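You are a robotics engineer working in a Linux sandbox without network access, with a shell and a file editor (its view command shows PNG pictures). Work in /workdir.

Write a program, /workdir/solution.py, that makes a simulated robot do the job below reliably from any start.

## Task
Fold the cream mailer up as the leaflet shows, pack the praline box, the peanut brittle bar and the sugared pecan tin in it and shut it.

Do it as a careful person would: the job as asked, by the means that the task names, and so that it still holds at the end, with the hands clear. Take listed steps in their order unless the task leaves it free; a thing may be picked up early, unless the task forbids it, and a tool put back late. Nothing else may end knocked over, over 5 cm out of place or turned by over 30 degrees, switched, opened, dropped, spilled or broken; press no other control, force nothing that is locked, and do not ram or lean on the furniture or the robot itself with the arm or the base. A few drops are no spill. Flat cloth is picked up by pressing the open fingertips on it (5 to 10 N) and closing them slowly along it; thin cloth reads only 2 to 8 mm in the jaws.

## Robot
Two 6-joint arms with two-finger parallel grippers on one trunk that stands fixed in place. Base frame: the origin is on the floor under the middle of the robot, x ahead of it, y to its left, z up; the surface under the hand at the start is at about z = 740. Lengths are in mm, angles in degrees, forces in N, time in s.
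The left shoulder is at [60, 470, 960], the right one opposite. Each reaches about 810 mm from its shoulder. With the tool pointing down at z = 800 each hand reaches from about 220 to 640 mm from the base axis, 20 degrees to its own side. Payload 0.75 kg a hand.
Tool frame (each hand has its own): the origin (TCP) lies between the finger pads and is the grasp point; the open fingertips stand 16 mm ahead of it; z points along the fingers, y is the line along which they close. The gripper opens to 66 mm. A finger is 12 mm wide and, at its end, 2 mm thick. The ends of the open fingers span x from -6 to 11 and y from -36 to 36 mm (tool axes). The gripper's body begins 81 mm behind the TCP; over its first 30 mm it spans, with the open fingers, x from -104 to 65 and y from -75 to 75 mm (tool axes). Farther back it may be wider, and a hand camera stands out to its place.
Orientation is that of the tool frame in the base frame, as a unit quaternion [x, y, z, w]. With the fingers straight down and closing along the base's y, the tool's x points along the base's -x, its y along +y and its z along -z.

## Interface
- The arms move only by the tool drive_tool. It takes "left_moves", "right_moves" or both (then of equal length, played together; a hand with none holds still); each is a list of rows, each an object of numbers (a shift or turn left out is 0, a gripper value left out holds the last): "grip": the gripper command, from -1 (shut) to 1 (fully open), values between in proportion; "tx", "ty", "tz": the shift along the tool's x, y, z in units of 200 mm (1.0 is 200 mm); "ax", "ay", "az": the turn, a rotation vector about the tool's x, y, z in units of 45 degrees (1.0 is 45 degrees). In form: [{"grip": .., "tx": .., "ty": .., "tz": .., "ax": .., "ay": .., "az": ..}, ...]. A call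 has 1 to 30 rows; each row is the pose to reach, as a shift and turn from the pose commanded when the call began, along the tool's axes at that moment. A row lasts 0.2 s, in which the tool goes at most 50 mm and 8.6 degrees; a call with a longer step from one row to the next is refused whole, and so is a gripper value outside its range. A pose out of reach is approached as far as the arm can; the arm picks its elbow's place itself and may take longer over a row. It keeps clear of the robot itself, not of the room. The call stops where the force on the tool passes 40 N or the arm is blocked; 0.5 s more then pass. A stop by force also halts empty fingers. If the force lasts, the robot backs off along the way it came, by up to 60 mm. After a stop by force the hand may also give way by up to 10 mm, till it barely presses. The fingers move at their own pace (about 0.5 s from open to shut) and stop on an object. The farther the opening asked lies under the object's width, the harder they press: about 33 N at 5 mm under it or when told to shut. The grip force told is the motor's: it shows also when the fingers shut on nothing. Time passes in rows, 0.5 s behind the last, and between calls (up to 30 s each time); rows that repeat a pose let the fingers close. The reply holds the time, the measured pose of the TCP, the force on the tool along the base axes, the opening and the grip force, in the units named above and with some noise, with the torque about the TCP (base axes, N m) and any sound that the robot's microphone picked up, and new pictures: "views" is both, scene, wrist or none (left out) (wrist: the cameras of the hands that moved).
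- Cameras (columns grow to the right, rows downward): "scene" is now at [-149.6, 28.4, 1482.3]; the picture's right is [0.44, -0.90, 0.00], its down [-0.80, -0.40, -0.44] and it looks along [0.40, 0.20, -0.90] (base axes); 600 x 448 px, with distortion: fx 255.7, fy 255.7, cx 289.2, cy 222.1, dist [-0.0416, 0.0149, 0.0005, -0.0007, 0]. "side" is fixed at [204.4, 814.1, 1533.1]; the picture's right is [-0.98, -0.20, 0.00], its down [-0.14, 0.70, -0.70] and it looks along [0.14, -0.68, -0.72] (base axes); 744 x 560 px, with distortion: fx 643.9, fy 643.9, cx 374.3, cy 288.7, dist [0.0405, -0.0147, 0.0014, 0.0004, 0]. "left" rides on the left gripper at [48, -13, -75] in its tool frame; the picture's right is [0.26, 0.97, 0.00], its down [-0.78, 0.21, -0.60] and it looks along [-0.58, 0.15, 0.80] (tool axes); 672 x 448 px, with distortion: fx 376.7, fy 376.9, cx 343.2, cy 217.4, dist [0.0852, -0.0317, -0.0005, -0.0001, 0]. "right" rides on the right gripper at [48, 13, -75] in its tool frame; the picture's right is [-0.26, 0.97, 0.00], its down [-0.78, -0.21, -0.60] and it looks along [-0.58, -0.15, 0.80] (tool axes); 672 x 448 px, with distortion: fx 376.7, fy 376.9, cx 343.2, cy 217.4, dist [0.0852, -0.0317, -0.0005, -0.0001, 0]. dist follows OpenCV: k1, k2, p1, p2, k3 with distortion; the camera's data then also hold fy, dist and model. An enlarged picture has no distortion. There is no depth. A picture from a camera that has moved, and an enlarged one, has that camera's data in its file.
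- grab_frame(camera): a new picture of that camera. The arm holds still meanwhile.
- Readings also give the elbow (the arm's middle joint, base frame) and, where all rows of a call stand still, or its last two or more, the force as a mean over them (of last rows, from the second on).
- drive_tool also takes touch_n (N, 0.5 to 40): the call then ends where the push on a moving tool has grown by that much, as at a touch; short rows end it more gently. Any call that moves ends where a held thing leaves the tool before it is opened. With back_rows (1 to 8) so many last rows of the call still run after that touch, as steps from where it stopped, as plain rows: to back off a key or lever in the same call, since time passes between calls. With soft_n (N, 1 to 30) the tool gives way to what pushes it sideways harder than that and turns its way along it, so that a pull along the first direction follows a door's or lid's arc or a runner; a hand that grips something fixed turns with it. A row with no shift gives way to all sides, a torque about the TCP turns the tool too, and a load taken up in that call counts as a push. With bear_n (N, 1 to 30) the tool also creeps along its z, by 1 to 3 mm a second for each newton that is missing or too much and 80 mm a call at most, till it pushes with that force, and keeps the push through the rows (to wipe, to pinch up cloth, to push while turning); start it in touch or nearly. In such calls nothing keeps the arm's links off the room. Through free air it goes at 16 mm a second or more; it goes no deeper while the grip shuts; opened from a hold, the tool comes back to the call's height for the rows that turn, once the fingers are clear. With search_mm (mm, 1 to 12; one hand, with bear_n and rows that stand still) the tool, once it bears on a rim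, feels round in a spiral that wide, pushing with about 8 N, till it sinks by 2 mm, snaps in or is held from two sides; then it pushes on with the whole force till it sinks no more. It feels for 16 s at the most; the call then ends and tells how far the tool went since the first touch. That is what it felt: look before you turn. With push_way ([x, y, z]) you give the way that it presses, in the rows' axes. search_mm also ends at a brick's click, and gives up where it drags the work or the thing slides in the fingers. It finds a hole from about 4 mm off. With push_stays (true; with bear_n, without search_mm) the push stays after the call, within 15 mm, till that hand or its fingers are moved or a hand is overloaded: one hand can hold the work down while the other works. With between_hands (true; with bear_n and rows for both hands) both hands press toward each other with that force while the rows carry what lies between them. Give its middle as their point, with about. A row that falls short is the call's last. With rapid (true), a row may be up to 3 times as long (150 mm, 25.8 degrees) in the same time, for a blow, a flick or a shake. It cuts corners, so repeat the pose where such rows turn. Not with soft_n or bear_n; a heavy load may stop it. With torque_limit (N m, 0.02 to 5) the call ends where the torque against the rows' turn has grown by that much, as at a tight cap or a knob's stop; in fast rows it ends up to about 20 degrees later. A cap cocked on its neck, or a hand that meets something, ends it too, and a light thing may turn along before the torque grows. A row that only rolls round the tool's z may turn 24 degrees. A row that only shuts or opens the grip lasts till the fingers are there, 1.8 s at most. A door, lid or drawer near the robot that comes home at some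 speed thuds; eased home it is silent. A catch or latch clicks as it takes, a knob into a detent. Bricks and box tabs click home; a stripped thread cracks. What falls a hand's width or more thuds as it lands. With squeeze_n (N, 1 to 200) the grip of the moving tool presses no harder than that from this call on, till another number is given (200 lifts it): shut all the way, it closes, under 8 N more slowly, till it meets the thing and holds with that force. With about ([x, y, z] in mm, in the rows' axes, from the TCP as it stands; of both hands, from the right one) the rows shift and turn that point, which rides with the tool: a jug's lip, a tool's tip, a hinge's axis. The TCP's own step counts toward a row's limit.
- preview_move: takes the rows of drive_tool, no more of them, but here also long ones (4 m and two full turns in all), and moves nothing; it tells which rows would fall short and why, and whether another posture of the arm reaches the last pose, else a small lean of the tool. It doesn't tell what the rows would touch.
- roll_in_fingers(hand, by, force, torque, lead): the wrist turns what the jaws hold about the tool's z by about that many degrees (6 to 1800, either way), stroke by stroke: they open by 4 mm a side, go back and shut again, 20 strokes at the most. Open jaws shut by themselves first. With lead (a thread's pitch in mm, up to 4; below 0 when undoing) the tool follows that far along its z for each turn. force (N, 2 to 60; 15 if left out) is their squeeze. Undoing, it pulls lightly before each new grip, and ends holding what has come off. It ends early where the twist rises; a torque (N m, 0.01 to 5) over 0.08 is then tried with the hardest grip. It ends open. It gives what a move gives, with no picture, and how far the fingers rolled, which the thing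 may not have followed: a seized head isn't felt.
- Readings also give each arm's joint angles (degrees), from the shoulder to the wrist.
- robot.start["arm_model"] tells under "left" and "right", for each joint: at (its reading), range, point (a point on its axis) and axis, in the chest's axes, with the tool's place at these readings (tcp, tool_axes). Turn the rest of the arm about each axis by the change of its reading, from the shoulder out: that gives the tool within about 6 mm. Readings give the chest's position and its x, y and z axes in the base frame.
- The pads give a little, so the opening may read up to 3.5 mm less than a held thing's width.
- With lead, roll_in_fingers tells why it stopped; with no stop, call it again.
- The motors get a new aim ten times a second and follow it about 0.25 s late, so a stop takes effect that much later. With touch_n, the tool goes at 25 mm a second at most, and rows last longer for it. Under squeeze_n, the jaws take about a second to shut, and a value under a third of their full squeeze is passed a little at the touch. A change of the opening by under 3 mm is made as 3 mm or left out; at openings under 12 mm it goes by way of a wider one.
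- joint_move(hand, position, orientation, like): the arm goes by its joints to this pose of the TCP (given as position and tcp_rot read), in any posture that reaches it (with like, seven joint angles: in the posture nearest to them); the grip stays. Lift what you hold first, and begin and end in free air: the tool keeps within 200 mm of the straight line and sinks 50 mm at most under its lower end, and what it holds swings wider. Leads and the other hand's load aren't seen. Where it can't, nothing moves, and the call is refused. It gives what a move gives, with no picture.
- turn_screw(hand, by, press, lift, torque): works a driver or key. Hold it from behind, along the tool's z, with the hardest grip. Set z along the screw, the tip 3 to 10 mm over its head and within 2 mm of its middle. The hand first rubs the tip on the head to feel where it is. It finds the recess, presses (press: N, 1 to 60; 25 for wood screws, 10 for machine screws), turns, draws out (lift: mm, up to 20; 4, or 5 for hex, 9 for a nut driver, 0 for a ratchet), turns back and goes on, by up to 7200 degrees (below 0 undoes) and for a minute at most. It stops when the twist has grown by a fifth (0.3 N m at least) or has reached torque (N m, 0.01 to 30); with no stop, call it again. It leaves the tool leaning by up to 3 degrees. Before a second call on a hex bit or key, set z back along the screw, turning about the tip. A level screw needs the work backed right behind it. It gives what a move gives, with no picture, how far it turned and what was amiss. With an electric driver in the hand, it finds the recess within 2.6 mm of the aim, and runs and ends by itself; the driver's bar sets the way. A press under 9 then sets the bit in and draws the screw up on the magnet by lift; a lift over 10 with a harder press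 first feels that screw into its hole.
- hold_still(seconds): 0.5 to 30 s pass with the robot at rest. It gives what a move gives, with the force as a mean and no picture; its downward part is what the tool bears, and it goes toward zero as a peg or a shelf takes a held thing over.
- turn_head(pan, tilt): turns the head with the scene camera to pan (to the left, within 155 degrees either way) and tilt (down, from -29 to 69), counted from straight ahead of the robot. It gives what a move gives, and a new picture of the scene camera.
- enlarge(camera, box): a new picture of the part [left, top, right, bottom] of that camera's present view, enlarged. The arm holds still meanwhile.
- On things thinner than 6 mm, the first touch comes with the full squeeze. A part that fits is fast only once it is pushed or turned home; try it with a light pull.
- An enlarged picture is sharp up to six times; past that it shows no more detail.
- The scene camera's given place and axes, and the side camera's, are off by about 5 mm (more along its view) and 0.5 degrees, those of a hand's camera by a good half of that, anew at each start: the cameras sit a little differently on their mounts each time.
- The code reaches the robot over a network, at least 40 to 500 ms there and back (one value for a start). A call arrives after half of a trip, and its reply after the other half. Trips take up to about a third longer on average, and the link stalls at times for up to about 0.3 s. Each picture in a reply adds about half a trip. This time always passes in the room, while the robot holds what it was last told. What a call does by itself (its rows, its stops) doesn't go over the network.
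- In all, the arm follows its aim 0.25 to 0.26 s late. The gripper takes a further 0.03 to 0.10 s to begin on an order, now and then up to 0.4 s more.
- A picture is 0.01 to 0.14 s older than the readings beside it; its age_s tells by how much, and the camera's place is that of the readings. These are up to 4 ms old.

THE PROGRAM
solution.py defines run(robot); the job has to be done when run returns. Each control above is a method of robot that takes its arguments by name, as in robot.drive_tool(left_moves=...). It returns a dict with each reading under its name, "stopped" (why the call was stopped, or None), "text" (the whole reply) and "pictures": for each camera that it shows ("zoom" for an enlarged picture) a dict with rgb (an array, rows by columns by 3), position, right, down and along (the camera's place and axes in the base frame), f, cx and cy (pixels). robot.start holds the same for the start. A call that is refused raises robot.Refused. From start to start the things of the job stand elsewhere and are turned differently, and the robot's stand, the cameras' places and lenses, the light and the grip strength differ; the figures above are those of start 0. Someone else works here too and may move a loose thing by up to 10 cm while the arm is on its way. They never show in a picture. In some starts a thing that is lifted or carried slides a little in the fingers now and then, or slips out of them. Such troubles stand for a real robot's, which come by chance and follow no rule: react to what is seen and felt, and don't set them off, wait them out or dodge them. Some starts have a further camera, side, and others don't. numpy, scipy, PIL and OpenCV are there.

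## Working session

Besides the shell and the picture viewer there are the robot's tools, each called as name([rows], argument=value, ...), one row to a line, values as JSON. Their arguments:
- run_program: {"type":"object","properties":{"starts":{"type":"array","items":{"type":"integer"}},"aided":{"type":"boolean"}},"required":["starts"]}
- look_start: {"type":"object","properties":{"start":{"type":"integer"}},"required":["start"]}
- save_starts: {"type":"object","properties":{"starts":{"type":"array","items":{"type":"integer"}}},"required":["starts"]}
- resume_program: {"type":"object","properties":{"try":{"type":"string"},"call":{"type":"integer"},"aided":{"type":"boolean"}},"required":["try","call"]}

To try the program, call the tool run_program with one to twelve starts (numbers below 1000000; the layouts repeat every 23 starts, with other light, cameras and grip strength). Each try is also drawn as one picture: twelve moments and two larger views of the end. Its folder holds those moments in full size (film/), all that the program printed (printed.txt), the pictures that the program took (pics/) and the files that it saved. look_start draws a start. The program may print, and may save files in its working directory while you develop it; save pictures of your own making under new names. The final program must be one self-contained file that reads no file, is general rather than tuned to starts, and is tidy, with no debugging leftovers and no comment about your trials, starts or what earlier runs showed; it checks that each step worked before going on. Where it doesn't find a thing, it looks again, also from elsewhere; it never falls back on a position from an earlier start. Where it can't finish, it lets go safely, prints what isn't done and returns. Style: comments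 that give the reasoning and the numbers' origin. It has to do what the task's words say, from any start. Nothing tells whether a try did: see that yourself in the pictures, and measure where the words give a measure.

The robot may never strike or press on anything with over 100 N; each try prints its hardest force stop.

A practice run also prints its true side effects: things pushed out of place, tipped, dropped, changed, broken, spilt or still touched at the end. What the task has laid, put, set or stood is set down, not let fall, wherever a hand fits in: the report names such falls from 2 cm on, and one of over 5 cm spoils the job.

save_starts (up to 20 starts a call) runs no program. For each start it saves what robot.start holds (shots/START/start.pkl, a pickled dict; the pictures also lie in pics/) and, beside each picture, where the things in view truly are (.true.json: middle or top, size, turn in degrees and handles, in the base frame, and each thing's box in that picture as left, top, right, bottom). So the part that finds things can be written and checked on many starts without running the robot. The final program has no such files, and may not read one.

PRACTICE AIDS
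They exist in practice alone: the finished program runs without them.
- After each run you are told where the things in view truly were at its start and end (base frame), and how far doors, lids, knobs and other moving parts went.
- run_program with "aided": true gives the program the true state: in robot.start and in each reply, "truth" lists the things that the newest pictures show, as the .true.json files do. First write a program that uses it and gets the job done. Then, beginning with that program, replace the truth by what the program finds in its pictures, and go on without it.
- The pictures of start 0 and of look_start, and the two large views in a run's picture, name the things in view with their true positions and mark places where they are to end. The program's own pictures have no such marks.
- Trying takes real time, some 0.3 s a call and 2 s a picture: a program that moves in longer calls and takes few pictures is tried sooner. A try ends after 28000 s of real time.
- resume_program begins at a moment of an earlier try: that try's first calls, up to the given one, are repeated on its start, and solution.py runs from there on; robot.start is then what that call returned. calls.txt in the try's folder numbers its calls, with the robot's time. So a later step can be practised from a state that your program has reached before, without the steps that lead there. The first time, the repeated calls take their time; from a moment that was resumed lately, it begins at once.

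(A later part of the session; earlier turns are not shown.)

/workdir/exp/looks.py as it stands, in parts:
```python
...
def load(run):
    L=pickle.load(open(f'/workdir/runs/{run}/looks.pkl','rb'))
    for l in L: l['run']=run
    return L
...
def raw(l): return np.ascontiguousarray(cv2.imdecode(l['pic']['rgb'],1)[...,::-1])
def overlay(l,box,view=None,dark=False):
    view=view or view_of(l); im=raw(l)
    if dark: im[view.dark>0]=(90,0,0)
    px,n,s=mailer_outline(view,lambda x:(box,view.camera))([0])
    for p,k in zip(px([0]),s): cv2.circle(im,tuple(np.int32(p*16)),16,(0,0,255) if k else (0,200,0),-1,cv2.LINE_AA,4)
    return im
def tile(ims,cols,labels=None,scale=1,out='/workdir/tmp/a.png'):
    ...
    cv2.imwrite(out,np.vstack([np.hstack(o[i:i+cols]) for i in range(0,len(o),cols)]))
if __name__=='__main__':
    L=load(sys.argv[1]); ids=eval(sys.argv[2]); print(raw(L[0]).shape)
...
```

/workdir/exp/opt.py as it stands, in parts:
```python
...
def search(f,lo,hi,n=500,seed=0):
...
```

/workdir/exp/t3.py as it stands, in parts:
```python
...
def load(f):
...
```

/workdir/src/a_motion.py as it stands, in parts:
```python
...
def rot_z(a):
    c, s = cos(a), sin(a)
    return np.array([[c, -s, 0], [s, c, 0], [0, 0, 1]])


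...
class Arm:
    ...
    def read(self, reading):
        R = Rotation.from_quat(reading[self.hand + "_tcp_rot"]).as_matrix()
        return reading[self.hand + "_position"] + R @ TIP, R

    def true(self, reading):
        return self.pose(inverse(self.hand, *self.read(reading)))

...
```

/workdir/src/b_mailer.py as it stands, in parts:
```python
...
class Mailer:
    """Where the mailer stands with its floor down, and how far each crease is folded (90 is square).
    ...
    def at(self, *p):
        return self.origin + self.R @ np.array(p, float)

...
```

```bash
cd /workdir; cat runs/062_start3/log.txt | cut -c1-200
```

```text
== #0 t0 find the mailer
  #1 joint  mailer[372 39  1 -96  0] box[592 386  8 170  0] bar[ 656 -143  8 159  0] tin[ 379 -303  8 -49  0]
CAL [-0.2  0.3 -0.3  0.1  2.1 -0.6] [ 0.3  0.5 -0.5  0.4  0.6 -1.3] [ 0.6 -0.2  0.1 -2.4  9.3 11.3] (array([-3.8,  1.6]), np.float64(0.2))
== #43 t48 lay the blank straight
  #50 pull R 150,304,28 e-2,0,2 w0 |
  #52 feel_down R 149,305,20 e-2,1,5 w0 |
  #54 press R 150,304,20 e0,-0,0 w0 |
  #56 pull R 206,246,19 e0,-1,-1 w0 | bar[ 593 -193  8 158  0]
  #63 take R 190,187,54 e-2,1,1 w65 |
  #66 take R 207,244,6 e-0,0,1 w65 |
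  #68 take R 208,246,5 e-0,2,-0 w40 |
  #70 take R 207,245,34 e-1,2,-1 w40 | bar[ 592 -192  38 158  0]
  #72 stow R 465,77,35 e-1,-0,-0 w40 | bar[ 397 -430  32 137  2]
  #74 set_down R 466,77,5 e1,1,2 w40 | bar[ 398 -431  8 137  0]
  #76 set_down R 466,76,5 e0,-1,-0 w45 |
  #78 stow R 452,61,103 e-0,2,1 w45 |
  #86 drag L -125,-2,13 e-0,-2,0 w0 R 125,-2,13 e0,-2,-0 w0 |
  #88 feel_down L -126,-2,4 e-1,-2,2 w0 R 125,-2,4 e0,-2,2 w0 |
  #90 feel_down L -126,-2,4 e-1,-2,6 w0 R 125,-2,4 e0,-2,6 w0 |
  #92 drag L -88,3,4 e-2,4,0 w0 R 165,22,4 e1,-1,0 w0 | mailer[382  4  1 -92  0]
  #94 drag L -87,0,4 e-2,4,0 w0 R 165,23,4 e1,-2,0 w0 |
== #101 t108 crease the back wall
  #102 SEE q1.00 [376.9   5.6] -91.4  ERR [-0.2  0.2] -0.1  (0s)
  #107 feel_down R 40,70,4 e-2,1,4 w0 |
  #109 press R 39,70,3 e-0,0,-1 w0 |
  #110 SEE q1.00 [377.7   6.7] -91.3  ERR [-0.3  0. ] 0.1  (0s)
  #115 feel_down L -16,-82,8 e-1,-2,2 w66 |
  #117 feel_down L -15,-82,8 e-0,-2,6 w66 |
  #119 scoop L -15,-75,9 e0,-1,1 w66 |
  #121 scoop L -15,-75,14 e0,-0,-1 w66 | mailer[382  5  3 -92  2]
  #123 scoop L -15,-79,10 e-0,0,-0 w66 |
  #125 scoop L -16,-74,9 e-1,0,0 w66 |
  #129 scoop L -13,46,154 e2,-4,-3 w66 | mailer[389  5 24 -92 31] f=7 b=31 ro=3 lo=3 mailer[416  5 44 -92 76] b=76
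  #132 crease_back L -15,-53,117 e0,1,-0 w66 | mailer[395  5 32 -92 43] b=42 f=1
  #134 leave R 231,71,110 e1,1,0 w0 | mailer[394  6 31 -92 41]
  #139 SEE q0.98 [379.6   8. ] -91.9 tipped b41 ERR [0.5 0.2] 0.0  (1s)
== #139 t172 crease the front wall
  #140 SEE q0.98 [379.5   8. ] -91.8 tipped  ERR [0.4 0.2] 0.0  (0s)
  #145 hold_wall L -43,-47,87 e2,3,3 w3 | f=14 b=39 ro=1
  #147 hold_wall L -43,-44,37 e2,1,-0 w2 | mailer[387  5  2 -92  0] f=86
  #149 hold_wall L -43,-42,37 e0,2,-0 w2 |
  #150 SEE q0.97 [382.7   7. ] -92.1 f87 ERR [-0.3  0.5] -0.1  (1s)
  #151 joint  f=88
  #155 feel_down R 18,24,4 e-2,1,4 w0 |
  #157 press R 18,23,3 e-0,-0,-1 w0 |
  #159 release L -43,-45,36 e0,0,-1 w30 | f=74
  #161 leave L -230,-45,110 e0,1,0 w30 | f=51
  #162 joint  lo=0
  #163 SEE q0.99 [382.6   6.3] -92.0 f51 rfe1 ERR [-0.5  0.2] -0.0  (1s)
== #163 t205 fold the front wall up
  #168 fold_front L -25,8,38 e0,-4,1 w41 | f=138 lfe=-5 rfe=-5
  #171 fold_front L -26,-34,59 e0,-2,-1 w66 | f=82 lfe=-1 rfe=-1
  #175 SEE q0.99 [383.5   5.9] -92.6 f81 rfe-3 ERR [-0.6  0.5] -0.0  (1s)
== #175 t234 fold the back wall up
  #180 fold_back L -62,129,97 e-0,2,-0 w2 | b=48
  #185 fold_back L -60,-59,80 e2,-1,2 w2 | mailer[386  1  2 -93  0] D=7 lbe=-3 b=138
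  #186 hold_  D=5 lbe=-9 b=140
  #188 fold_back L -62,56,129 e0,1,1 w2 | mailer[388  3  2 -93  0] D=0 lbe=-1 b=85
  #190 fold_back L -158,57,128 e-1,2,-0 w50 | b=82
  #194 SEE q0.99 [382.4   5.1] -92.9 b82 K2 ERR [-1.8  0.5] -0.1  (1s)
== #194 t279 fold the left back ear in
  #195 SEE q0.99 [382.5   5.2] -92.9  ERR [-1.7  0.5] -0.2  (0s)
  #200 hold_wall R 44,-47,38 e-1,2,1 w2 |
  #202 hold_wall R 44,-44,38 e-1,0,0 w2 | f=89
  #204 hold_wall R 44,-44,38 e-0,0,-0 w2 |
  #205 SEE q0.98 [381.4   6.1] -92.5 f89 ERR [-1.7  0.4] 0.1  (1s)
  #210 fold_ear L -67,20,25 e2,-1,1 w0 | lbe=135 b=73
  #213 fold_ear L -165,-0,25 e0,-0,-0 w0 | lbe=79
  #217 SEE q0.94 [381.9   6.2] -92.5 b72 lbe80 ERR [-1.3  0.4] 0.1  (1s)
== #217 t318 fold the left front ear in
  #222 fold_ear L -70,-17,25 e-1,5,2 w0 | lfe=139
  #223 hold_  lfe=142
  #225 fold_ear L -164,0,24 e1,0,-1 w0 | lfe=83
  #229 SEE q0.95 [383.5   5.6] -93.3 lfe84 ERR [-0.8  0.1] 0.0  (1s)
== #229 t346 fold the right back ear in
  #231 release R 43,-43,38 e-1,1,0 w30 | f=82
  #235 SEE q0.96 [383.5   5.9] -93.4 f82 ERR [-1.1  0.4] -0.1  (0s)
  #240 hold_wall L -43,-47,38 e2,3,1 w2 | mailer[390  3  2 -93  0]
  #242 hold_wall L -43,-44,38 e2,1,1 w2 | f=88
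  #244 hold_wall L -43,-43,38 e-0,1,-0 w2 |
  #245 SEE q0.96 [384.1   5.7] -93.5 f89 ERR [-1.2  0.6] -0.2  (1s)
  #250 fold_ear R 67,20,24 e-2,-2,1 w0 | rbe=135
  #253 fold_ear R 165,-0,25 e-0,-0,-0 w0 | rbe=80
  #257 SEE q0.95 [384.3   5.6] -93.5 rbe80 ERR [-0.9  0.7] -0.1  (1s)
== #257 t394 fold the right front ear in
  #262 fold_ear R 70,-17,25 e1,5,1 w0 | rfe=140
  #265 fold_ear R 166,-0,24 e1,-0,-1 w0 | rfe=83
  #269 SEE q0.94 [385.2   5.6] -92.8 rfe85 ERR [-1.   0.3] -0.0  (1s)
== #269 t421 crease the right side
  #274 feel_down R 197,-24,10 e1,-2,3 w66 |
  #276 scoop R 192,-23,9 e1,-1,1 w66 |
  #278 scoop R 191,-23,15 e1,-1,-0 w66 |
  #280 scoop R 195,-22,10 e-0,-0,0 w66 |
  #282 scoop R 191,-23,9 e0,-1,1 w66 |
  #284 scoop R 158,-22,92 e-2,0,0 w66 | ri=10 rT=11 ro=30
  #286 crease_side R 201,-23,38 e0,-1,0 w66 | ri=1 rT=1 ro=11
  #290 SEE q0.93 [386.4   6.3] -92.3 ro12 rT-1 ri1 ERR [-1.   0.4] -0.1  (1s)
== #290 t452 raise the right side
  #297 raise_side R 45,-13,125 e-2,-0,1 w66 | ri=7 rT=8 rfe=89 ro=87 ri=10 rT=11 ro=90
  #300 raise_side R 165,-13,77 e0,-1,-0 w66 | ri=1 rT=1 ro=50 rfe=84
  #304 SEE q0.93 [386.6   6.2] -92.3 ro50 rT2 ri0 rfe91 ERR [-0.8  0.5] -0.0 rfe+6 (2s)
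== #304 t484 lock the right side
  #311 roll_side R 86,-17,25 e-5,1,4 w16 | ri=24 rT=87 rfe=89 ro=84 rbe=87 ri=90 ro=89 rT=79 rbe=89
  #313 roll_side R 89,-17,25 e3,0,0 w8 | ri=110 rT=70
  #315 roll_side R 89,-17,25 e0,0,-0 w8 |
  #317 roll_side R 89,-17,25 e0,-0,-0 w8 |
  #319 roll_side R 90,-17,25 e1,-0,-0 w8 | ri=107 rT=73
  #321 roll_side R 90,-18,25 e0,-1,-0 w8 |
  #323 roll_side R 91,-17,25 e1,-0,0 w31 | ri=105
  #325 roll_side R 84,-18,75 e-0,-0,-0 w0 |
  #327 feel_down R 84,-18,65 e-1,-0,1 w0 | heard: click rT=80 ri=99
  #329 feel_down R 83,-18,61 e-2,-0,1 w0 |
  #331 feel_down R 82,-18,59 e-3,-0,3 w0 |
  #333 press R 80,-19,54 e-2,-1,-5 w0 |
  #335 lift_off R 78,-18,63 e-2,1,1 w0 | rT=83 ri=96
  #339 SEE q0.95 [385.8   5.1] -92.9 ro90 rT96 ri82 ERR [-1.2  0.5] -0.1 rT+14 ri-14 rbe-6 (1s)
== #339 t527 crease the left side
  #341 release L -43,-43,38 e0,1,0 w30 |
  #345 SEE q0.94 [385.5   5.4] -93.1 rT82 ri98 rbe90 ERR [-1.3  0.7] -0.1  (0s)
  #350 hold_wall R 43,-44,38 e-2,1,1 w2 |
  #352 hold_wall R 43,-44,38 e-2,1,1 w2 |
  #354 hold_wall R 43,-44,38 e-0,0,-0 w2 |
  #355 SEE q0.94 [388.1   5.2] -92.5 f84 ERR [ 1.6 -0.2] 0.4  (1s)
  #360 feel_down L -198,-25,10 e-1,-3,4 w66 |
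  #362 scoop L -192,-22,9 e-1,-0,1 w66 |
  #364 scoop L -191,-22,14 e-1,-0,-1 w66 | lo=3
  #366 scoop L -195,-22,10 e0,0,-1 w66 |
  #368 scoop L -191,-22,9 e-1,-0,0 w66 |
  #370 scoop L -159,-22,91 e2,0,-0 w66 | mailer[392  3  2 -94  0] li=9 lT=10 lo=31
  #372 crease_side L -200,-23,37 e0,-1,-1 w66 | li=1 lT=1 lo=12
  #376 SEE q0.94 [387.    4.8] -93.5 f89 lo13 lT-1 li2 ERR [-1.   0.1] 0.2  (1s)
== #376 t580 raise the left side
  #383 raise_side L -45,-13,125 e2,-0,2 w66 | li=7 lT=7 lfe=89 li=10 lT=12
  #386 raise_side L -165,-12,77 e0,0,-1 w66 | li=1 lT=1 lo=50 lfe=85
  #390 SEE q0.92 [387.    5.1] -93.5 lo50 lT3 li-3 ERR [-1.1  0.3] 0.0  (1s)
== #390 t612 lock the left side
  #397 roll_side L -86,-18,27 e5,0,6 w18 | lT=90 li=12 lfe=89 lo=90 lbe=89 li=81 lT=85
  #399 roll_side L -90,-18,28 e-4,-0,1 w8 | li=109 lT=71
  #401 roll_side L -90,-19,28 e-1,-1,-0 w9 |
  #403 roll_side L -90,-19,28 e-1,-1,-1 w9 | mailer[391  5  2 -93  0] li=107 lT=74
  #405 roll_side L -91,-19,27 e-1,-1,-1 w9 | lT=76
  #407 roll_side L -91,-20,28 e-0,-0,0 w9 | li=104
  #409 roll_side L -91,-20,28 e-1,-1,0 w30 |
  #411 roll_side L -83,-20,76 e3,-0,1 w0 |
  #413 feel_down L -85,-21,65 e1,-1,1 w0 |
  #415 feel_down L -84,-21,61 e2,-1,1 w0 | lT=79 li=100
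  #417 feel_down L -83,-20,59 e3,-1,3 w0 | heard: click
  #419 press L -82,-21,57 e1,-1,-2 w0 |
  #425 SEE q0.95 [385.9   7.2] -92.6 lo90 lT95 li83 ERR [-1.3  0.2] 0.2 lT+13 li-16 lbe-9 (1s)
== #425 t655 lean the lid back
  #427 release R 42,-43,38 e-1,0,1 w30 |
  #431 SEE q0.96 [386.    7.4] -92.8 lT82 li98 lfe90 lbe90 ERR [-1.2  0.7] 0.0  (0s)
  #436 feel_down L -92,-16,65 e-0,-1,2 w44 |
  #438 feel_down L -91,-16,64 e1,-1,5 w44 |
  #440 hold_top L -93,-16,64 e-1,0,-0 w44 |
  #441 SEE q0.94 [386.8   7.2] -92.5  ERR [-0.7  0.9] 0.3  (0s)
  #446 lean_back R 11,60,187 e1,-0,-2 w0 | b=64
  #450 SEE q0.95 [387.3   7.5] -92.3 b63 ERR [0.  0.9] 0.4  (1s)
== #450 t690 pack the praline box
  #454 SEE q0.96 [386.4   7.2] -92.4  ERR [-0.7  0.5] 0.1  (0s)
  #458 take L -391,125,55 e2,1,2 w66 |
  #461 take L -390,185,6 e-0,0,1 w66 |
  #463 take L -391,187,6 e-1,3,1 w50 | box[592 389  8 170  0]
  #465 take L -391,186,35 e-1,1,-0 w50 | box[591 389 37 170  0]
  #467 pack L -210,-11,34 e-0,-1,-1 w50 | box[390 220 32 88  2]
  #468 SEE q0.95 [386.5   7.2] -92.4  ERR [-0.7  0.4] 0.1  (0s)
  #472 pack L 3,15,91 e3,3,16 w0 | STOP stopped in row 15 (left hand): the held thing left the tool; box[384 30 11 89  0]
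  #474 set_down L 4,17,20 e4,5,14 w0 |
TROUBLE the praline box is not in the left hand as it should be
  #476 retreat L 10,23,37 e7,6,17 w20 |
  #478 leave L -226,23,118 e4,2,8 w20 |
  #480 SEE q0.95 [386.6   7.3] -92.4  ERR [-0.6  0.4] 0.0 K+5 (2s)
== #480 t731 pack the praline box
  #481 SEE q0.95 [386.5   7.3] -92.4  ERR [-0.6  0.4] 0.0 K+5 rW+4 (0s)
== #481 t731 pack the peanut brittle bar
  #482 SEE q0.95 [386.4   7.3] -92.4  ERR [-0.8  0.4] 0.0 K+5 rW+4 (0s)
  #486 take R 395,-19,51 e1,-2,-2 w66 |
  #489 take R 436,30,5 e-0,-1,0 w66 |
  #491 take R 436,32,6 e0,1,1 w40 |
  #493 take R 436,32,34 e-0,1,-1 w40 | bar[ 399 -432  37 137  0]
  #495 pack R 211,-10,35 e1,0,0 w40 | bar[ 370 -207  39 -94  0]
  #496 SEE q0.95 [386.4   7.3] -92.4  ERR [-1.   0.5] 0.0 K+5 rW+4 (0s)
  #498 pack R -1,7,76 e-1,0,1 w40 | bar[398  3 81 -94  0]
  #500 set_down R 1,7,22 e1,0,0 w40 | bar[398  1 27 -94  0]
  #502 set_down R 2,7,20 e1,-0,-2 w45 |
  #504 pack R 0,-0,99 e0,-0,-1 w45 |
  #508 SEE q0.91 [385.9   7.3] -92.4  ERR [-1.3  0.5] 0.1 K+5 rW+4 (0s)
== #508 t768 pack the sugared pecan tin
  #509 SEE q0.94 [386.6   7.3] -92.4  ERR [-0.6  0.5] 0.1 K+5 rW+4 (0s)
  #513 take R 339,-48,53 e-0,-0,-0 w66 |
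  #516 take R 307,5,5 e-1,0,-0 w66 |
  #518 take R 307,6,5 e-0,1,-0 w51 |
  #520 take R 306,7,35 e-1,1,0 w51 | tin[ 380 -303  39 -49  0]
  #522 pack R 210,-10,34 e-0,0,-1 w51 | tin[ 370 -207  38  10  0]
  #523 SEE q0.95 [386.6   7.2] -92.4  ERR [-0.8  0.5] 0.1 K+5 rW+4 (0s)
  #525 pack R -2,7,76 e-2,-0,1 w51 | tin[398  3 81 11  0]
  #527 set_down R 1,6,38 e1,-1,-0 w51 | tin[396  1 43 11  0]
  #529 set_down R 2,5,37 e1,-1,-1 w58 |
  #531 pack R 2,-1,97 e2,-1,-3 w58 |
  #535 SEE q0.93 [386.7   7.3] -92.4  ERR [-0.5  0.5] 0.1 K+5 rW+4 (0s)
== #535 t798 fold the tuck flap
  #536 SEE q0.95 [386.8   7.3] -92.4  ERR [-0.4  0.5] 0.1 K+5 rW+4 (0s)
  #541 feel_down L -91,-15,65 e1,-0,2 w44 |
  #543 feel_down L -90,-15,65 e2,0,6 w44 |
  #545 hold_top L -91,-15,65 e-1,-0,-0 w44 |
  #546 SEE q0.94 [387.1   6.6] -92.4  ERR [-0.1  0.8] 0.1 K+5 lW+5 rW+4 (0s)
  #551 crease_tuck R 41,120,157 e-1,-1,0 w2 | K=4
  #553 crease_tuck R 41,10,141 e-1,-4,-2 w2 | K=95 D=5
  #556 crease_tuck R 102,13,168 e1,-0,-0 w30 | K=54 D=1
  #558 leave R 230,12,169 e-0,-0,-0 w30 | b=90
  #560 SEE q0.98 [387.9   6.7] -92.2 b92 K53 lW0 rW-3 ERR [0.2 0.3] -0.2  (1s)
== #560 t837 crease the right wing
  #565 crease_wing R 101,44,107 e-1,1,1 w2 | rW=-2
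  #567 crease_wing R 92,26,107 e-1,1,2 w2 | rW=57
  #569 crease_wing R 124,16,146 e-0,-1,-0 w24 | rW=27
  #573 SEE q0.99 [386.9   6.3] -92.6 rW26 ERR [0.2 0.6] 0.1  (1s)
== #573 t856 fold the right wing
  #578 fold_wing R 45,43,112 e2,4,1 w12 | tin[398  1 43 12  0] rW=166
  #580 fold_wing R 45,43,112 e2,4,1 w8 | rW=172
  #583 fold_wing R 115,34,111 e-0,-0,-0 w66 | rW=102
  #587 SEE q0.98 [388.8   6.9] -91.2 rW101 ERR [0.4 0.5] 0.4  (1s)
== #587 t884 crease the left wing
  #591 SEE q0.96 [388.3   6.9] -91.1  ERR [-0.1  0.4] 0.3  (0s)
  #596 feel_down R 92,-16,64 e0,-1,1 w44 |
  #598 feel_down R 92,-15,64 e-0,-0,5 w44 |
  #600 hold_top R 93,-15,64 e1,-0,-0 w44 |
  #601 SEE q0.97 [388.5   7.2] -91.2  ERR [-0.   0.4] 0.1  (0s)
  #606 crease_wing L -101,44,106 e1,1,0 w2 |
  #608 crease_wing L -92,26,106 e1,1,1 w2 | mailer[392  5  2 -91  0] bar[399  2 27 -92  0] lW=58
  #610 crease_wing L -124,18,146 e0,1,-0 w24 | lW=27
  #614 SEE q0.99 [388.6   7.5] -91.1 lW28 ERR [0.4 0.7] 0.0  (1s)
== #614 t920 fold the left wing
  #619 fold_wing L -45,41,111 e-2,2,-0 w9 | lW=171
  #621 fold_wing L -44,41,111 e-2,2,-0 w8 |
  #624 fold_wing L -116,35,111 e-1,1,-1 w66 | lW=102
  #628 SEE q1.00 [388.5   7.3] -91.4 lW102 rW104 ERR [0.2 0.5] -0.0  (1s)
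== #628 t948 crease the lid
  #633 crease_lid L 17,-9,99 e-3,4,2 w0 | D=57
  #636 crease_lid L 20,20,127 e0,1,0 w0 | D=32
  #640 SEE q1.00 [385.7   7.8] -90.7 D33 K54 ERR [-1.5  0.5] 0.1  (1s)
== #640 t972 shut the lid
  #645 tuck_in L -0,-13,131 e-0,-0,-0 w58 |
  #647 tuck_in L -0,-18,107 e-0,-0,-4 w52 | K=80 D=43
  #649 tuck_in L -1,-10,102 e-1,2,-1 w35 | K=115 D=46
  #651 tuck_in L -1,-19,83 e-1,2,1 w35 | D=62
  #653 tuck_in L -2,-33,81 e-2,6,1 w66 | mailer[390  6  2 -91  0] box[382 31 11 91  0] bar[397  2 27 -92  0] tin[396  2 43 13  0] K=109 D=56
  #655 tuck_in L -2,-39,80 e-2,5,0 w66 | K=106 D=66
  #657 tuck_in L -2,-42,74 e-2,4,-1 w66 | K=99 D=79
  #659 tuck_in L -2,-41,73 e-2,6,9 w65 |
  #661 tuck_in L -1,-44,112 e-1,3,0 w66 |
  #665 SEE q0.96 [386.2   8.5] -89.9 D40 K101 rW106 ERR [0.1 0.6] 0.3 D-40 rW+4 (1s)
== #665 t1001 shut the lid
  #670 tuck_in L -0,-12,118 e-0,-1,-0 w45 |
  #672 tuck_in L -3,-16,110 e-3,1,-1 w52 |
  #674 tuck_in L -6,-2,98 e-6,10,-4 w37 |
  #676 tuck_in L -4,-10,90 e-4,11,8 w36 |
  #678 tuck_in L -4,-24,91 e-4,15,10 w65 | mailer[370 13  3 -79  2] box[357 35 12 102  2] bar[377 10 29 -80  2] tin[377  9 45 23  2]
  #680 tuck_in L -3,-27,85 e-3,16,6 w64 | mailer[367 14  4 -77  3] box[354 35 12 104  3] bar[374 11 29 -79  3] tin[374 10 45 25  3]
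  #682 tuck_in L -3,-34,79 e-3,13,4 w65 | mailer[365 15  4 -76  3] box[350 35 13 105  3] bar[372 11 29 -77  3] tin[371 10 45 26  3]
  #684 tuck_in L -3,-34,77 e-3,13,13 w66 |
  #686 tuck_in L 0,-43,112 e0,3,0 w66 | mailer[364 15  2 -75  1] box[350 34 12 106  1] bar[372 11 28 -77  1] tin[372 10 44 27  1]
  #690 SEE q0.93 [358.6  16.7] -75.5 D81 K83 ERR [-1.4  0.4] -0.3 K-15 rW+4 (3s)
== #690 t1030 shut the lid
END t1030 real 2069
```

View /workdir/runs/062_start22/film.png

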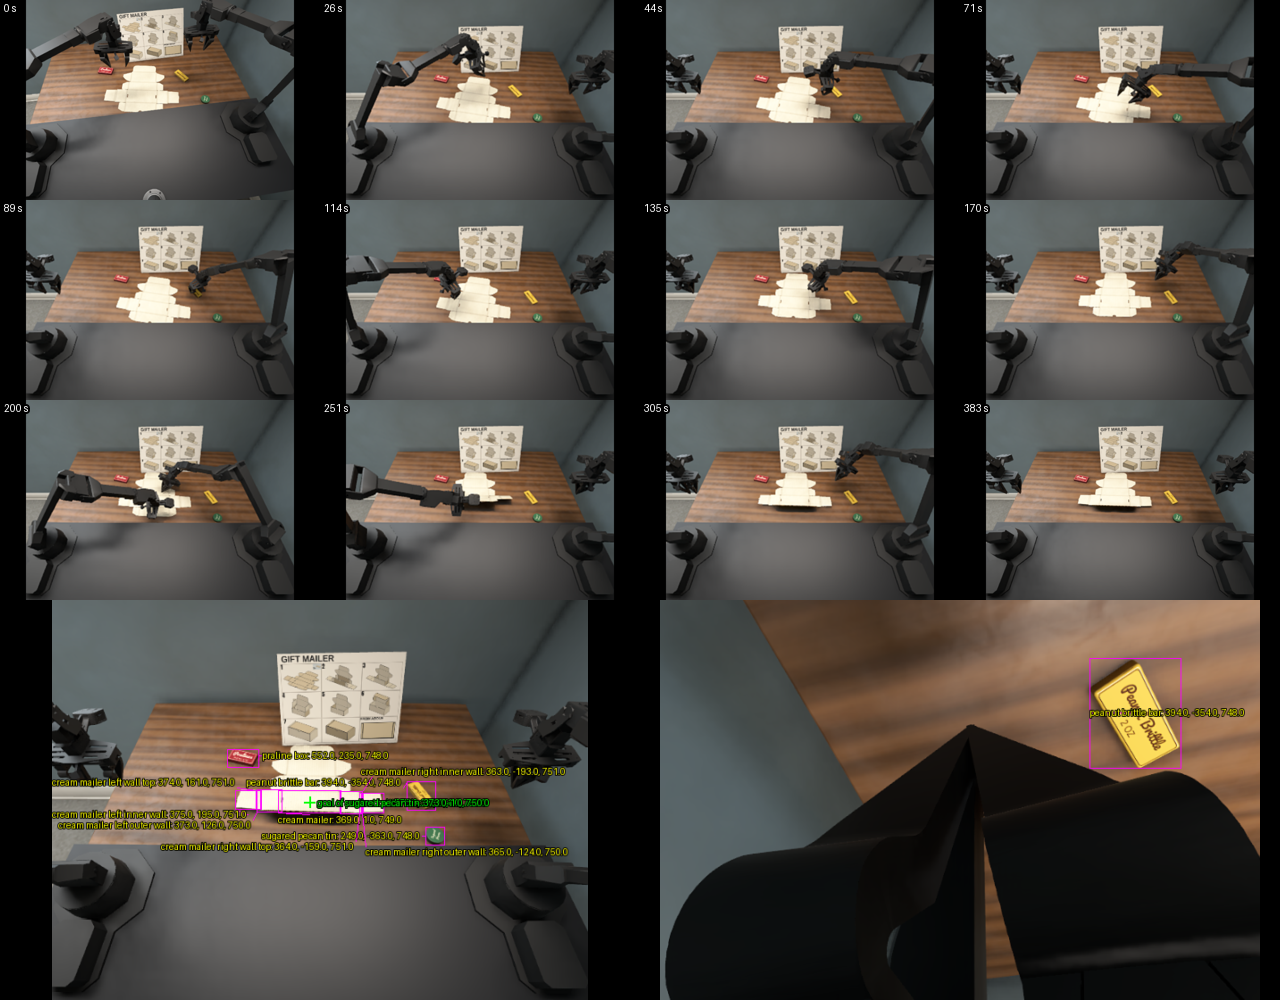

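```bash
cd /workdir; cat runs/062_start0/log.txt | cut -c1-200; grep -h -A8 "crease the lid" runs/062_start4/log.txt | cut -c1-200; grep -c STOP runs/06[12]*/log.txt; grep -h STOP runs/06[12]*/log.txt | cut -c1-200; for s in 13 8 4; do echo start $s; grep -E "take|pack|set_down|stow|pull" runs/062_start$s/log.txt | grep -E "box|bar|tin" | cut -c1-150; done
```

```text
== #0 t0 find the mailer
  #1 joint  mailer[423 87  1 103  0] box[403 437  8 63  0] bar[ 350 -135  8 -164  0] tin[ 234 -153  8 -90  0]
CAL [ 0.6  0.7 -0.5 -1.9  0.2 -2. ] [ 0.3  0.5 -0.6 -0.1 -0.4  1.7] [ 0.1 -0.5  0.2  0.   0.8  6.7] (array([0.4, 1.3]), np.float64(0.1))
== #43 t43 lay the blank straight
  #50 take R -202,176,53 e1,-1,-0 w66 | bar[ 342 -149  8 -163  0]
  #51 grab_  bar[ 332 -166  8 -163  0]
  #53 take R -203,119,6 e2,0,1 w66 | bar[ 300 -221  8 -164  0]
  #55 take R -202,117,6 e3,-3,1 w0 |
TROUBLE the peanut brittle bar is not in the right hand as it should be
  #57 retreat R -202,116,6 e0,-1,0 w20 |
  #59 retreat R -202,116,6 e-0,-0,0 w40 |
END t58 real 82
== #597 t880 crease the lid
  #602 crease_lid L 18,12,112 e-2,9,6 w0 | D=34
  #605 crease_lid L 20,42,130 e-0,0,1 w0 | D=17
  #609 SEE q0.99 [369.5   2.5] -91.0 b90 D20 K52 ERR [ 0.7 -0.2] 0.2  (1s)
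== #609 t904 crease the lid
  #614 crease_lid L 18,-10,98 e-2,5,2 w0 | D=58
  #615 hold_  bar[371 -2 27 88  0]
  #617 crease_lid L 20,18,127 e0,1,0 w0 | D=33
  #621 SEE q1.00 [367.    2.8] -91.1 D34 K55 ERR [-1. -0.] -0.0  (1s)
== #621 t927 shut the lid
  #626 tuck_in L 0,-13,132 e0,0,1 w58 |
  #628 tuck_in L -0,-17,108 e-0,0,-3 w52 | K=80 D=42
  #630 tuck_in L -0,-10,102 e-0,2,0 w35 | K=114 D=46
runs/061_start13/log.txt:1
runs/061_start22/log.txt:0
runs/061_start3/log.txt:0
runs/061_start8/log.txt:0
runs/062_start0/log.txt:0
runs/062_start13/log.txt:0
runs/062_start22/log.txt:0
runs/062_start3/log.txt:1
runs/062_start4/log.txt:1
runs/062_start8/log.txt:0
  #354 roll_side R 88,-16,27 e4,2,1 w8 | STOP stopped in row 2 (right hand): the held thing left the tool; ri=105 rT=75 rbe=90
  #472 pack L 3,15,91 e3,3,16 w0 | STOP stopped in row 15 (left hand): the held thing left the tool; box[384 30 11 89  0]
  #361 roll_side L -91,-17,30 e-5,0,3 w8 | STOP stopped in row 2 (left hand): the held thing left the tool;  li=105 lT=75
start 13
  #56 pull R 222,213,19 e-1,-1,-0 w0 | bar[ 587 -145  8  -7  0]
  #69 pull R 280,152,18 e-0,-1,-1 w0 | bar[ 533 -202  8  -9  0]
  #76 take R 267,94,55 e0,1,1 w66 | tin[ 476 -282  8 -16  0]
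  #79 take R 279,154,6 e-0,-1,1 w66 | tin[ 454 -293  8 -17  0]
  #83 take R 279,158,39 e-1,4,3 w40 | bar[ 534 -201  40  -9  1]
  #85 stow R 421,7,34 e-1,0,-1 w40 | bar[ 389 -350  35 -19  0]
  #87 set_down R 422,7,4 e-1,-0,1 w40 | bar[ 388 -350  8 -19  0]
== #470 t710 pack the praline box
  #486 take L -459,28,4 e0,-1,-1 w50 | box[411 462  8 78  0]
  #488 take L -460,28,34 e-0,-1,-1 w50 | box[411 462 38 77  0]
  #492 pack L -211,-10,34 e-1,-0,-1 w50 | box[369 233 38 -81  0] box[366 218 38 -91  0]
  #495 pack L 1,12,75 e1,-0,0 w50 | box[383  5 79 -91  0]
  #497 set_down L -0,11,6 e-0,-1,0 w50 | box[382  6 11 -91  0]
== #505 t757 pack the peanut brittle bar
  #517 take R 352,34,37 e-0,2,2 w40 | bar[ 388 -350  40 -18  0]
  #519 pack R 208,-10,34 e-2,0,-1 w40 | bar[ 353 -211  38  87  1]
  #522 pack R -1,7,75 e-1,0,0 w40 | bar[377 -2 80 87  0]
  #524 set_down R 2,6,22 e2,-1,0 w40 | bar[376 -4 27 87  0]
== #532 t791 pack the sugared pecan tin
  #544 take R 247,91,35 e-1,1,0 w51 | tin[ 450 -250  38 -17  0]
  #546 pack R 210,-10,35 e0,0,-1 w51 | tin[ 354 -212  38  42  0]
  #549 pack R -1,7,75 e-1,-0,-0 w51 | tin[378 -2 79 42  0]
  #551 set_down R 0,6,39 e0,-1,1 w51 | tin[377 -3 43 42  0]
start 8
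  #55 take R 281,9,5 e-0,1,0 w51 | tin[ 386 -300  8  -5  0]
  #57 take R 281,9,35 e-0,2,-0 w51 | tin[ 386 -300  38  -5  0]
  #59 stow R 333,4,35 e-1,1,-0 w51 | tin[ 387 -351  37 -13  0]
  #61 set_down R 334,2,4 e1,-1,1 w51 | tin[ 386 -353  8 -13  0]
== #440 t652 pack the praline box
  #455 take L -368,20,35 e1,1,0 w50 | box[390 372 39 133  0]
  #457 pack L -211,-9,35 e-1,1,-1 w50 | box[365 215 38 94  0]
  #460 pack L 0,13,75 e0,1,0 w50 | box[391  5 79 94  0]
  #462 set_down L -1,13,7 e-1,1,1 w50 | box[391  7 11 94  0]
== #470 t689 pack the peanut brittle bar
  #480 take R 244,139,7 e-1,3,2 w40 | bar[ 515 -238  8 -22  0]
  #482 take R 243,139,37 e-2,3,2 w40 | bar[ 514 -238  38 -22  0]
  #484 pack R 211,-10,34 e1,-0,-1 w40 | bar[ 370 -217  35  92  0]
  #487 pack R -0,7,76 e-0,0,1 w40 | bar[386 -6 80 92  0]
  #489 set_down R 1,8,23 e1,1,1 w40 | bar[386 -7 27 92  0]
== #497 t721 pack the sugared pecan tin
  #507 take R 354,10,6 e1,2,1 w51 | tin[ 387 -355  8 -12  0]
  #509 take R 353,9,35 e-0,1,0 w51 | tin[ 386 -355  37 -12  0]
  #511 pack R 209,-11,36 e-1,-1,1 w51 | tin[ 370 -215  39  59  0]
  #514 pack R -1,8,77 e-1,1,2 w51 | tin[386 -5 82 59  0]
  #516 set_down R 1,7,38 e1,-0,-0 w51 | tin[385 -6 43 59  0]
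start 4
== #422 t637 pack the praline box
  #437 take L -253,188,34 e-1,0,-1 w49 | box[557 251 36  8  1]
  #439 pack L -211,-10,34 e-1,-0,-1 w49 | box[362 219 36 -92  0]
  #442 pack L -0,12,76 e-0,0,1 w49 | box[380  8 79 -92  0]
  #444 set_down L -1,13,7 e-1,1,1 w49 | box[380  8 11 -91  0]
== #452 t676 pack the peanut brittle bar
  #464 take R 323,35,34 e0,0,-1 w40 | bar[ 390 -325  38  33  0]
  #466 pack R 211,-11,34 e1,-1,-1 w40 | bar[ 349 -213  38  87  0]
  #469 pack R -1,7,75 e-1,-0,0 w40 | bar[373 -2 80 87  0]
  #471 set_down R 0,7,23 e0,0,0 w40 | bar[373 -3 27 87  0]
== #479 t706 pack the sugared pecan tin
  #491 take R 224,272,35 e-2,1,0 w51 | tin[ 627 -234  37  49  0]
  #493 pack R 210,-10,35 e0,0,-0 w51 | tin[ 351 -216  36 115  0]
  #496 pack R -1,7,76 e-1,-0,1 w51 | tin[374 -5 78 115  0]
  #498 set_down R 0,7,40 e0,0,2 w51 | tin[374 -6 43 115  0]
```

```bash
cd /workdir; for s in 13 8 4; do echo start $s; grep -E "CAL" runs/062_start$s/log.txt; grep -E "SEE" runs/062_start$s/log.txt | python -c "
import sys,re
E=[]
for l in sys.stdin:
    m=re.search(r'q([\d.]+).*ERR \[\s*(\S+)\s+(\S+)\s*\] (\S+)(.*)\(',l)
    if not m: print('noerr',l.strip()); continue
    q,x,y,a=map(float,m.groups()[:4]); E.append((q,x,y,a))
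    big=[w for w in m[5].split() if abs(int(re.search(r'[-+]\d+',w)[0]))>7 and w[1] not in 'Ti']
    if q<.85 or abs(x)>2 or abs(y)>2 or abs(a)>.7 or big: print(l.strip()[:170])
import numpy as np; print(np.mean(E,0).round(2),np.std(E,0).round(2))"; grep -A16 "shut the lid" runs/062_start$s/log.txt | cut -c1-150; done; python -c "
import json;d=json.load(open('shots/22/pics/000_scene.true.json'));print([t['name'] for t in (d if isinstance(d,list) else d['things'])])"
```

```text
start 13
CAL [ 0.3  0.2 -0.1 -0.8 -1.2  0.5] [-0.3  0.7 -0.9  1.4 -0.7  1.3] [ 0.3  0.2  0.  -0.2  3.3 11.9] (array([4.1, 1. ]), np.float64(0.2))
#445 SEE q0.99 [373.9   4.7] -91.6 lo90 lT96 li82 ERR [-1.3  0.4] 0.1 lT+16 li-16 lbe-10 (1s)
#597 SEE q0.98 [374.1   4.4] -91.0 rW25 ERR [-2.2  0.8] -0.1  (1s)
#611 SEE q0.98 [374.    4.8] -90.7 rW101 ERR [-2.1  0.9] 0.3  (1s)
#652 SEE q0.97 [374.5   4.4] -91.4 b81 D16 K48 lW99 ERR [-2.   0.3] -0.1 b-9 D+16 K-6 (1s)
#690 SEE q0.93 [374.5   5. ] -91.2 D93 K74 ERR [-1.8  0.8] 0.2 K-14 (1s)
#694 SEE q0.93 [374.5   4.9] -91.3 D93 ERR [-1.5  0.4] 0.1 K-14 (1s)
[ 0.98 -1.17  0.48  0.  ] [0.02 0.62 0.21 0.12]
== #664 t992 shut the lid
  #669 tuck_in L 0,-10,136 e0,2,5 w59 | K=61 D=24
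  #671 tuck_in L 0,-15,110 e0,2,-2 w52 | K=86 D=38
  #673 tuck_in L 0,-9,104 e0,3,2 w36 | K=115 D=43
  #675 tuck_in L 0,-20,84 e0,2,2 w37 | D=59
  #677 tuck_in L -2,-32,82 e-2,7,2 w66 | K=109 D=56
  #679 tuck_in L -2,-38,79 e-2,5,-0 w66 | K=105 D=68
  #681 tuck_in L -2,-42,75 e-2,4,-0 w66 | K=99 D=79
  #683 tuck_in L -2,-43,64 e-2,4,-1 w66 | D=92 K=88
  #686 tuck_in L -1,-43,112 e-1,4,0 w66 |
  #690 SEE q0.93 [374.5   5. ] -91.2 D93 K74 ERR [-1.8  0.8] 0.2 K-14 (1s)
== #690 t1031 let go
  #694 SEE q0.93 [374.5   4.9] -91.3 D93 ERR [-1.5  0.4] 0.1 K-14 (1s)
END t1038 real 1962
start 8
CAL [-0.2  0.6 -0.6  0.8 -0.7 -4.5] [ 0.2  0.7 -1.2 -0.1 -0.1  1.9] [ 0.7 -0.3 -0.5  1.8  1.4  2.5] (array([ 5.1, -0.4]), np.float64(-0.1))
#653 SEE q0.94 [380.6   2.1] -88.5 D93 K73 ERR [-1.6  0. ] -0.1 K-15 rW-5 (1s)
#657 SEE q0.94 [380.8   2. ] -88.6 D93 ERR [-1.5  0. ] -0.1 K-12 rW-5 (1s)
[ 0.94 -1.05  0.02 -0.07] [0.03 0.57 0.24 0.22]
== #627 t916 shut the lid
  #632 tuck_in L -0,-12,131 e-0,1,0 w59 |
  #634 tuck_in L 0,-19,108 e0,-1,-4 w52 | K=80 D=43
  #636 tuck_in L 0,-11,103 e0,0,1 w36 | K=112 D=47
  #638 tuck_in L 0,-21,84 e0,1,2 w36 | D=63
  #640 tuck_in L -2,-33,82 e-2,6,1 w66 | K=108 D=58
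  #642 tuck_in L -2,-40,78 e-2,4,-1 w66 | K=104 D=70
  #644 tuck_in L -2,-43,75 e-2,4,-1 w66 | K=98 D=80
  #646 tuck_in L -2,-44,64 e-2,3,-0 w66 | D=92 K=88
  #649 tuck_in L 1,-44,113 e1,3,1 w66 |
  #653 SEE q0.94 [380.6   2.1] -88.5 D93 K73 ERR [-1.6  0. ] -0.1 K-15 rW-5 (1s)
== #653 t954 let go
  #657 SEE q0.94 [380.8   2. ] -88.6 D93 ERR [-1.5  0. ] -0.1 K-12 rW-5 (1s)
END t961 real 1987
start 4
CAL [-0.1  0.1 -0.2  1.  -0.7 -0.1] [-0.2  0.2 -0.2  1.  -0.9  4.4] [ 0.4  0.2 -0.4  2.4  5.1 -2.3] (array([ 3. , -0.3]), np.float64(0.2))
#597 SEE q0.98 [369.5   2.4] -91.5 b79 D19 K45 lW99 ERR [0.1 0.2] 0.0 b-11 D+19 K-9 (1s)
#651 SEE q0.94 [365.6   3.6] -90.4 D93 ERR [-1.3 -0.1] 0.0 K-8 (1s)
[ 0.98 -0.56  0.09  0.03] [0.01 0.64 0.24 0.19]
== #621 t927 shut the lid
  #626 tuck_in L 0,-13,132 e0,0,1 w58 |
  #628 tuck_in L -0,-17,108 e-0,0,-3 w52 | K=80 D=42
  #630 tuck_in L -0,-10,102 e-0,2,0 w35 | K=114 D=46
  #632 tuck_in L -0,-18,85 e-0,3,3 w36 | D=59
  #634 tuck_in L -2,-33,82 e-2,5,2 w66 | mailer[364  4  2 -91  0] K=109 D=55
  #636 tuck_in L -3,-40,78 e-3,3,-1 w66 | K=105 D=68
  #638 tuck_in L -2,-43,74 e-2,3,-1 w66 | K=99 D=78
  #640 tuck_in L -2,-44,63 e-2,3,-2 w66 | D=92 K=88
  #643 tuck_in L -0,-45,112 e-0,2,0 w66 |
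  #647 SEE q0.95 [365.7   3.7] -90.4 D94 K81 ERR [-1.2  0.2] 0.0 K-7 (1s)
== #647 t965 let go
  #651 SEE q0.94 [365.6   3.6] -90.4 D93 ERR [-1.3 -0.1] 0.0 K-8 (1s)
END t972 real 2015
['cream mailer', 'praline box', 'cream mailer inside', 'peanut brittle bar', 'sugared pecan tin', 'cream mailer left outer wall', 'cream mailer left back ear', 'cream mailer left wall top', 'cream mailer left front ear', 'cream mailer left inner wall', 'cream mailer back wall', 'cream mailer front wall', 'cream mailer left lid wing', 'cream mailer right inner wall', 'cream mailer lid', 'cream mailer right wall top']
```

```bash
cd /workdir; python - <<'E'
s=open('exp/looks.py').read()
s=s.replace("""    L=pickle.load(open(f'/workdir/runs/{run}/looks.pkl','rb'))
""","""    L=[]; f=open(f'/workdir/runs/{run}/looks.pkl','rb')
    while True:
        try: L.append(pickle.load(f))
        except (EOFError,pickle.UnpicklingError): break
""")
s=s[:s.index("if __name__")]+'''def at(run,n): return [l for l in load(run) if l['n']==n][0]
def truth_of(l):
    o,R,a=l['true']; b=Mailer(o,R,a); R=rot_z(b.yaw)
    return Mailer(np.r_[(b.at(0,44,1.5)-R@[0,44,1.5])[:2],740],R,b.angles,np.degrees(np.arcsin(-b.R[2,1]))>10)
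if __name__=='__main__':
    ims=[];lab=[]
    for a in sys.argv[3:]:
        run,n,*k=a.split(':'); l=at(run,int(n)); k=k[0] if k else 'r'
        for c in k: ims.append({'r':lambda:raw(l),'s':lambda:overlay(l,Mailer(**l['seen'])),'t':lambda:overlay(l,truth_of(l))}[c]()); lab.append(f"{run} {n} {c} {l['step']}")
    tile(ims,int(sys.argv[1]),lab,float(sys.argv[2]))
'''
open('exp/looks.py','w').write(s)
E
python exp/looks.py 3 0.9 062_start3:665:rst 062_start4:597:rst 062_start22:171:r 062_start3:480:r 062_start3:535:r; grep -E "tin\[" runs/062_start13/log.txt | cut -c1-160
```

```text
  #1 joint  mailer[370 71  1 -88  0] box[413 461  8 78  0] bar[644 -88  8 -5  0] tin[ 520 -260  8 -15  0]
  #76 take R 267,94,55 e0,1,1 w66 | tin[ 476 -282  8 -16  0]
  #77 grab_  tin[ 468 -286  8 -16  0]
  #79 take R 279,154,6 e-0,-1,1 w66 | tin[ 454 -293  8 -17  0]
  #274 fold_ear R 67,20,25 e-1,-1,1 w0 | tin[ 450 -250  8 -17  0] rbe=136
  #544 take R 247,91,35 e-1,1,0 w51 | tin[ 450 -250  38 -17  0]
  #546 pack R 210,-10,35 e0,0,-1 w51 | tin[ 354 -212  38  42  0]
  #549 pack R -1,7,75 e-1,-0,-0 w51 | tin[378 -2 79 42  0]
  #551 set_down R 0,6,39 e0,-1,1 w51 | tin[377 -3 43 42  0]
  #577 crease_tuck R 41,8,141 e-1,-3,-2 w2 | mailer[372  3  2 -91  0] tin[379 -2 43 43  0] K=96 D=6
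```

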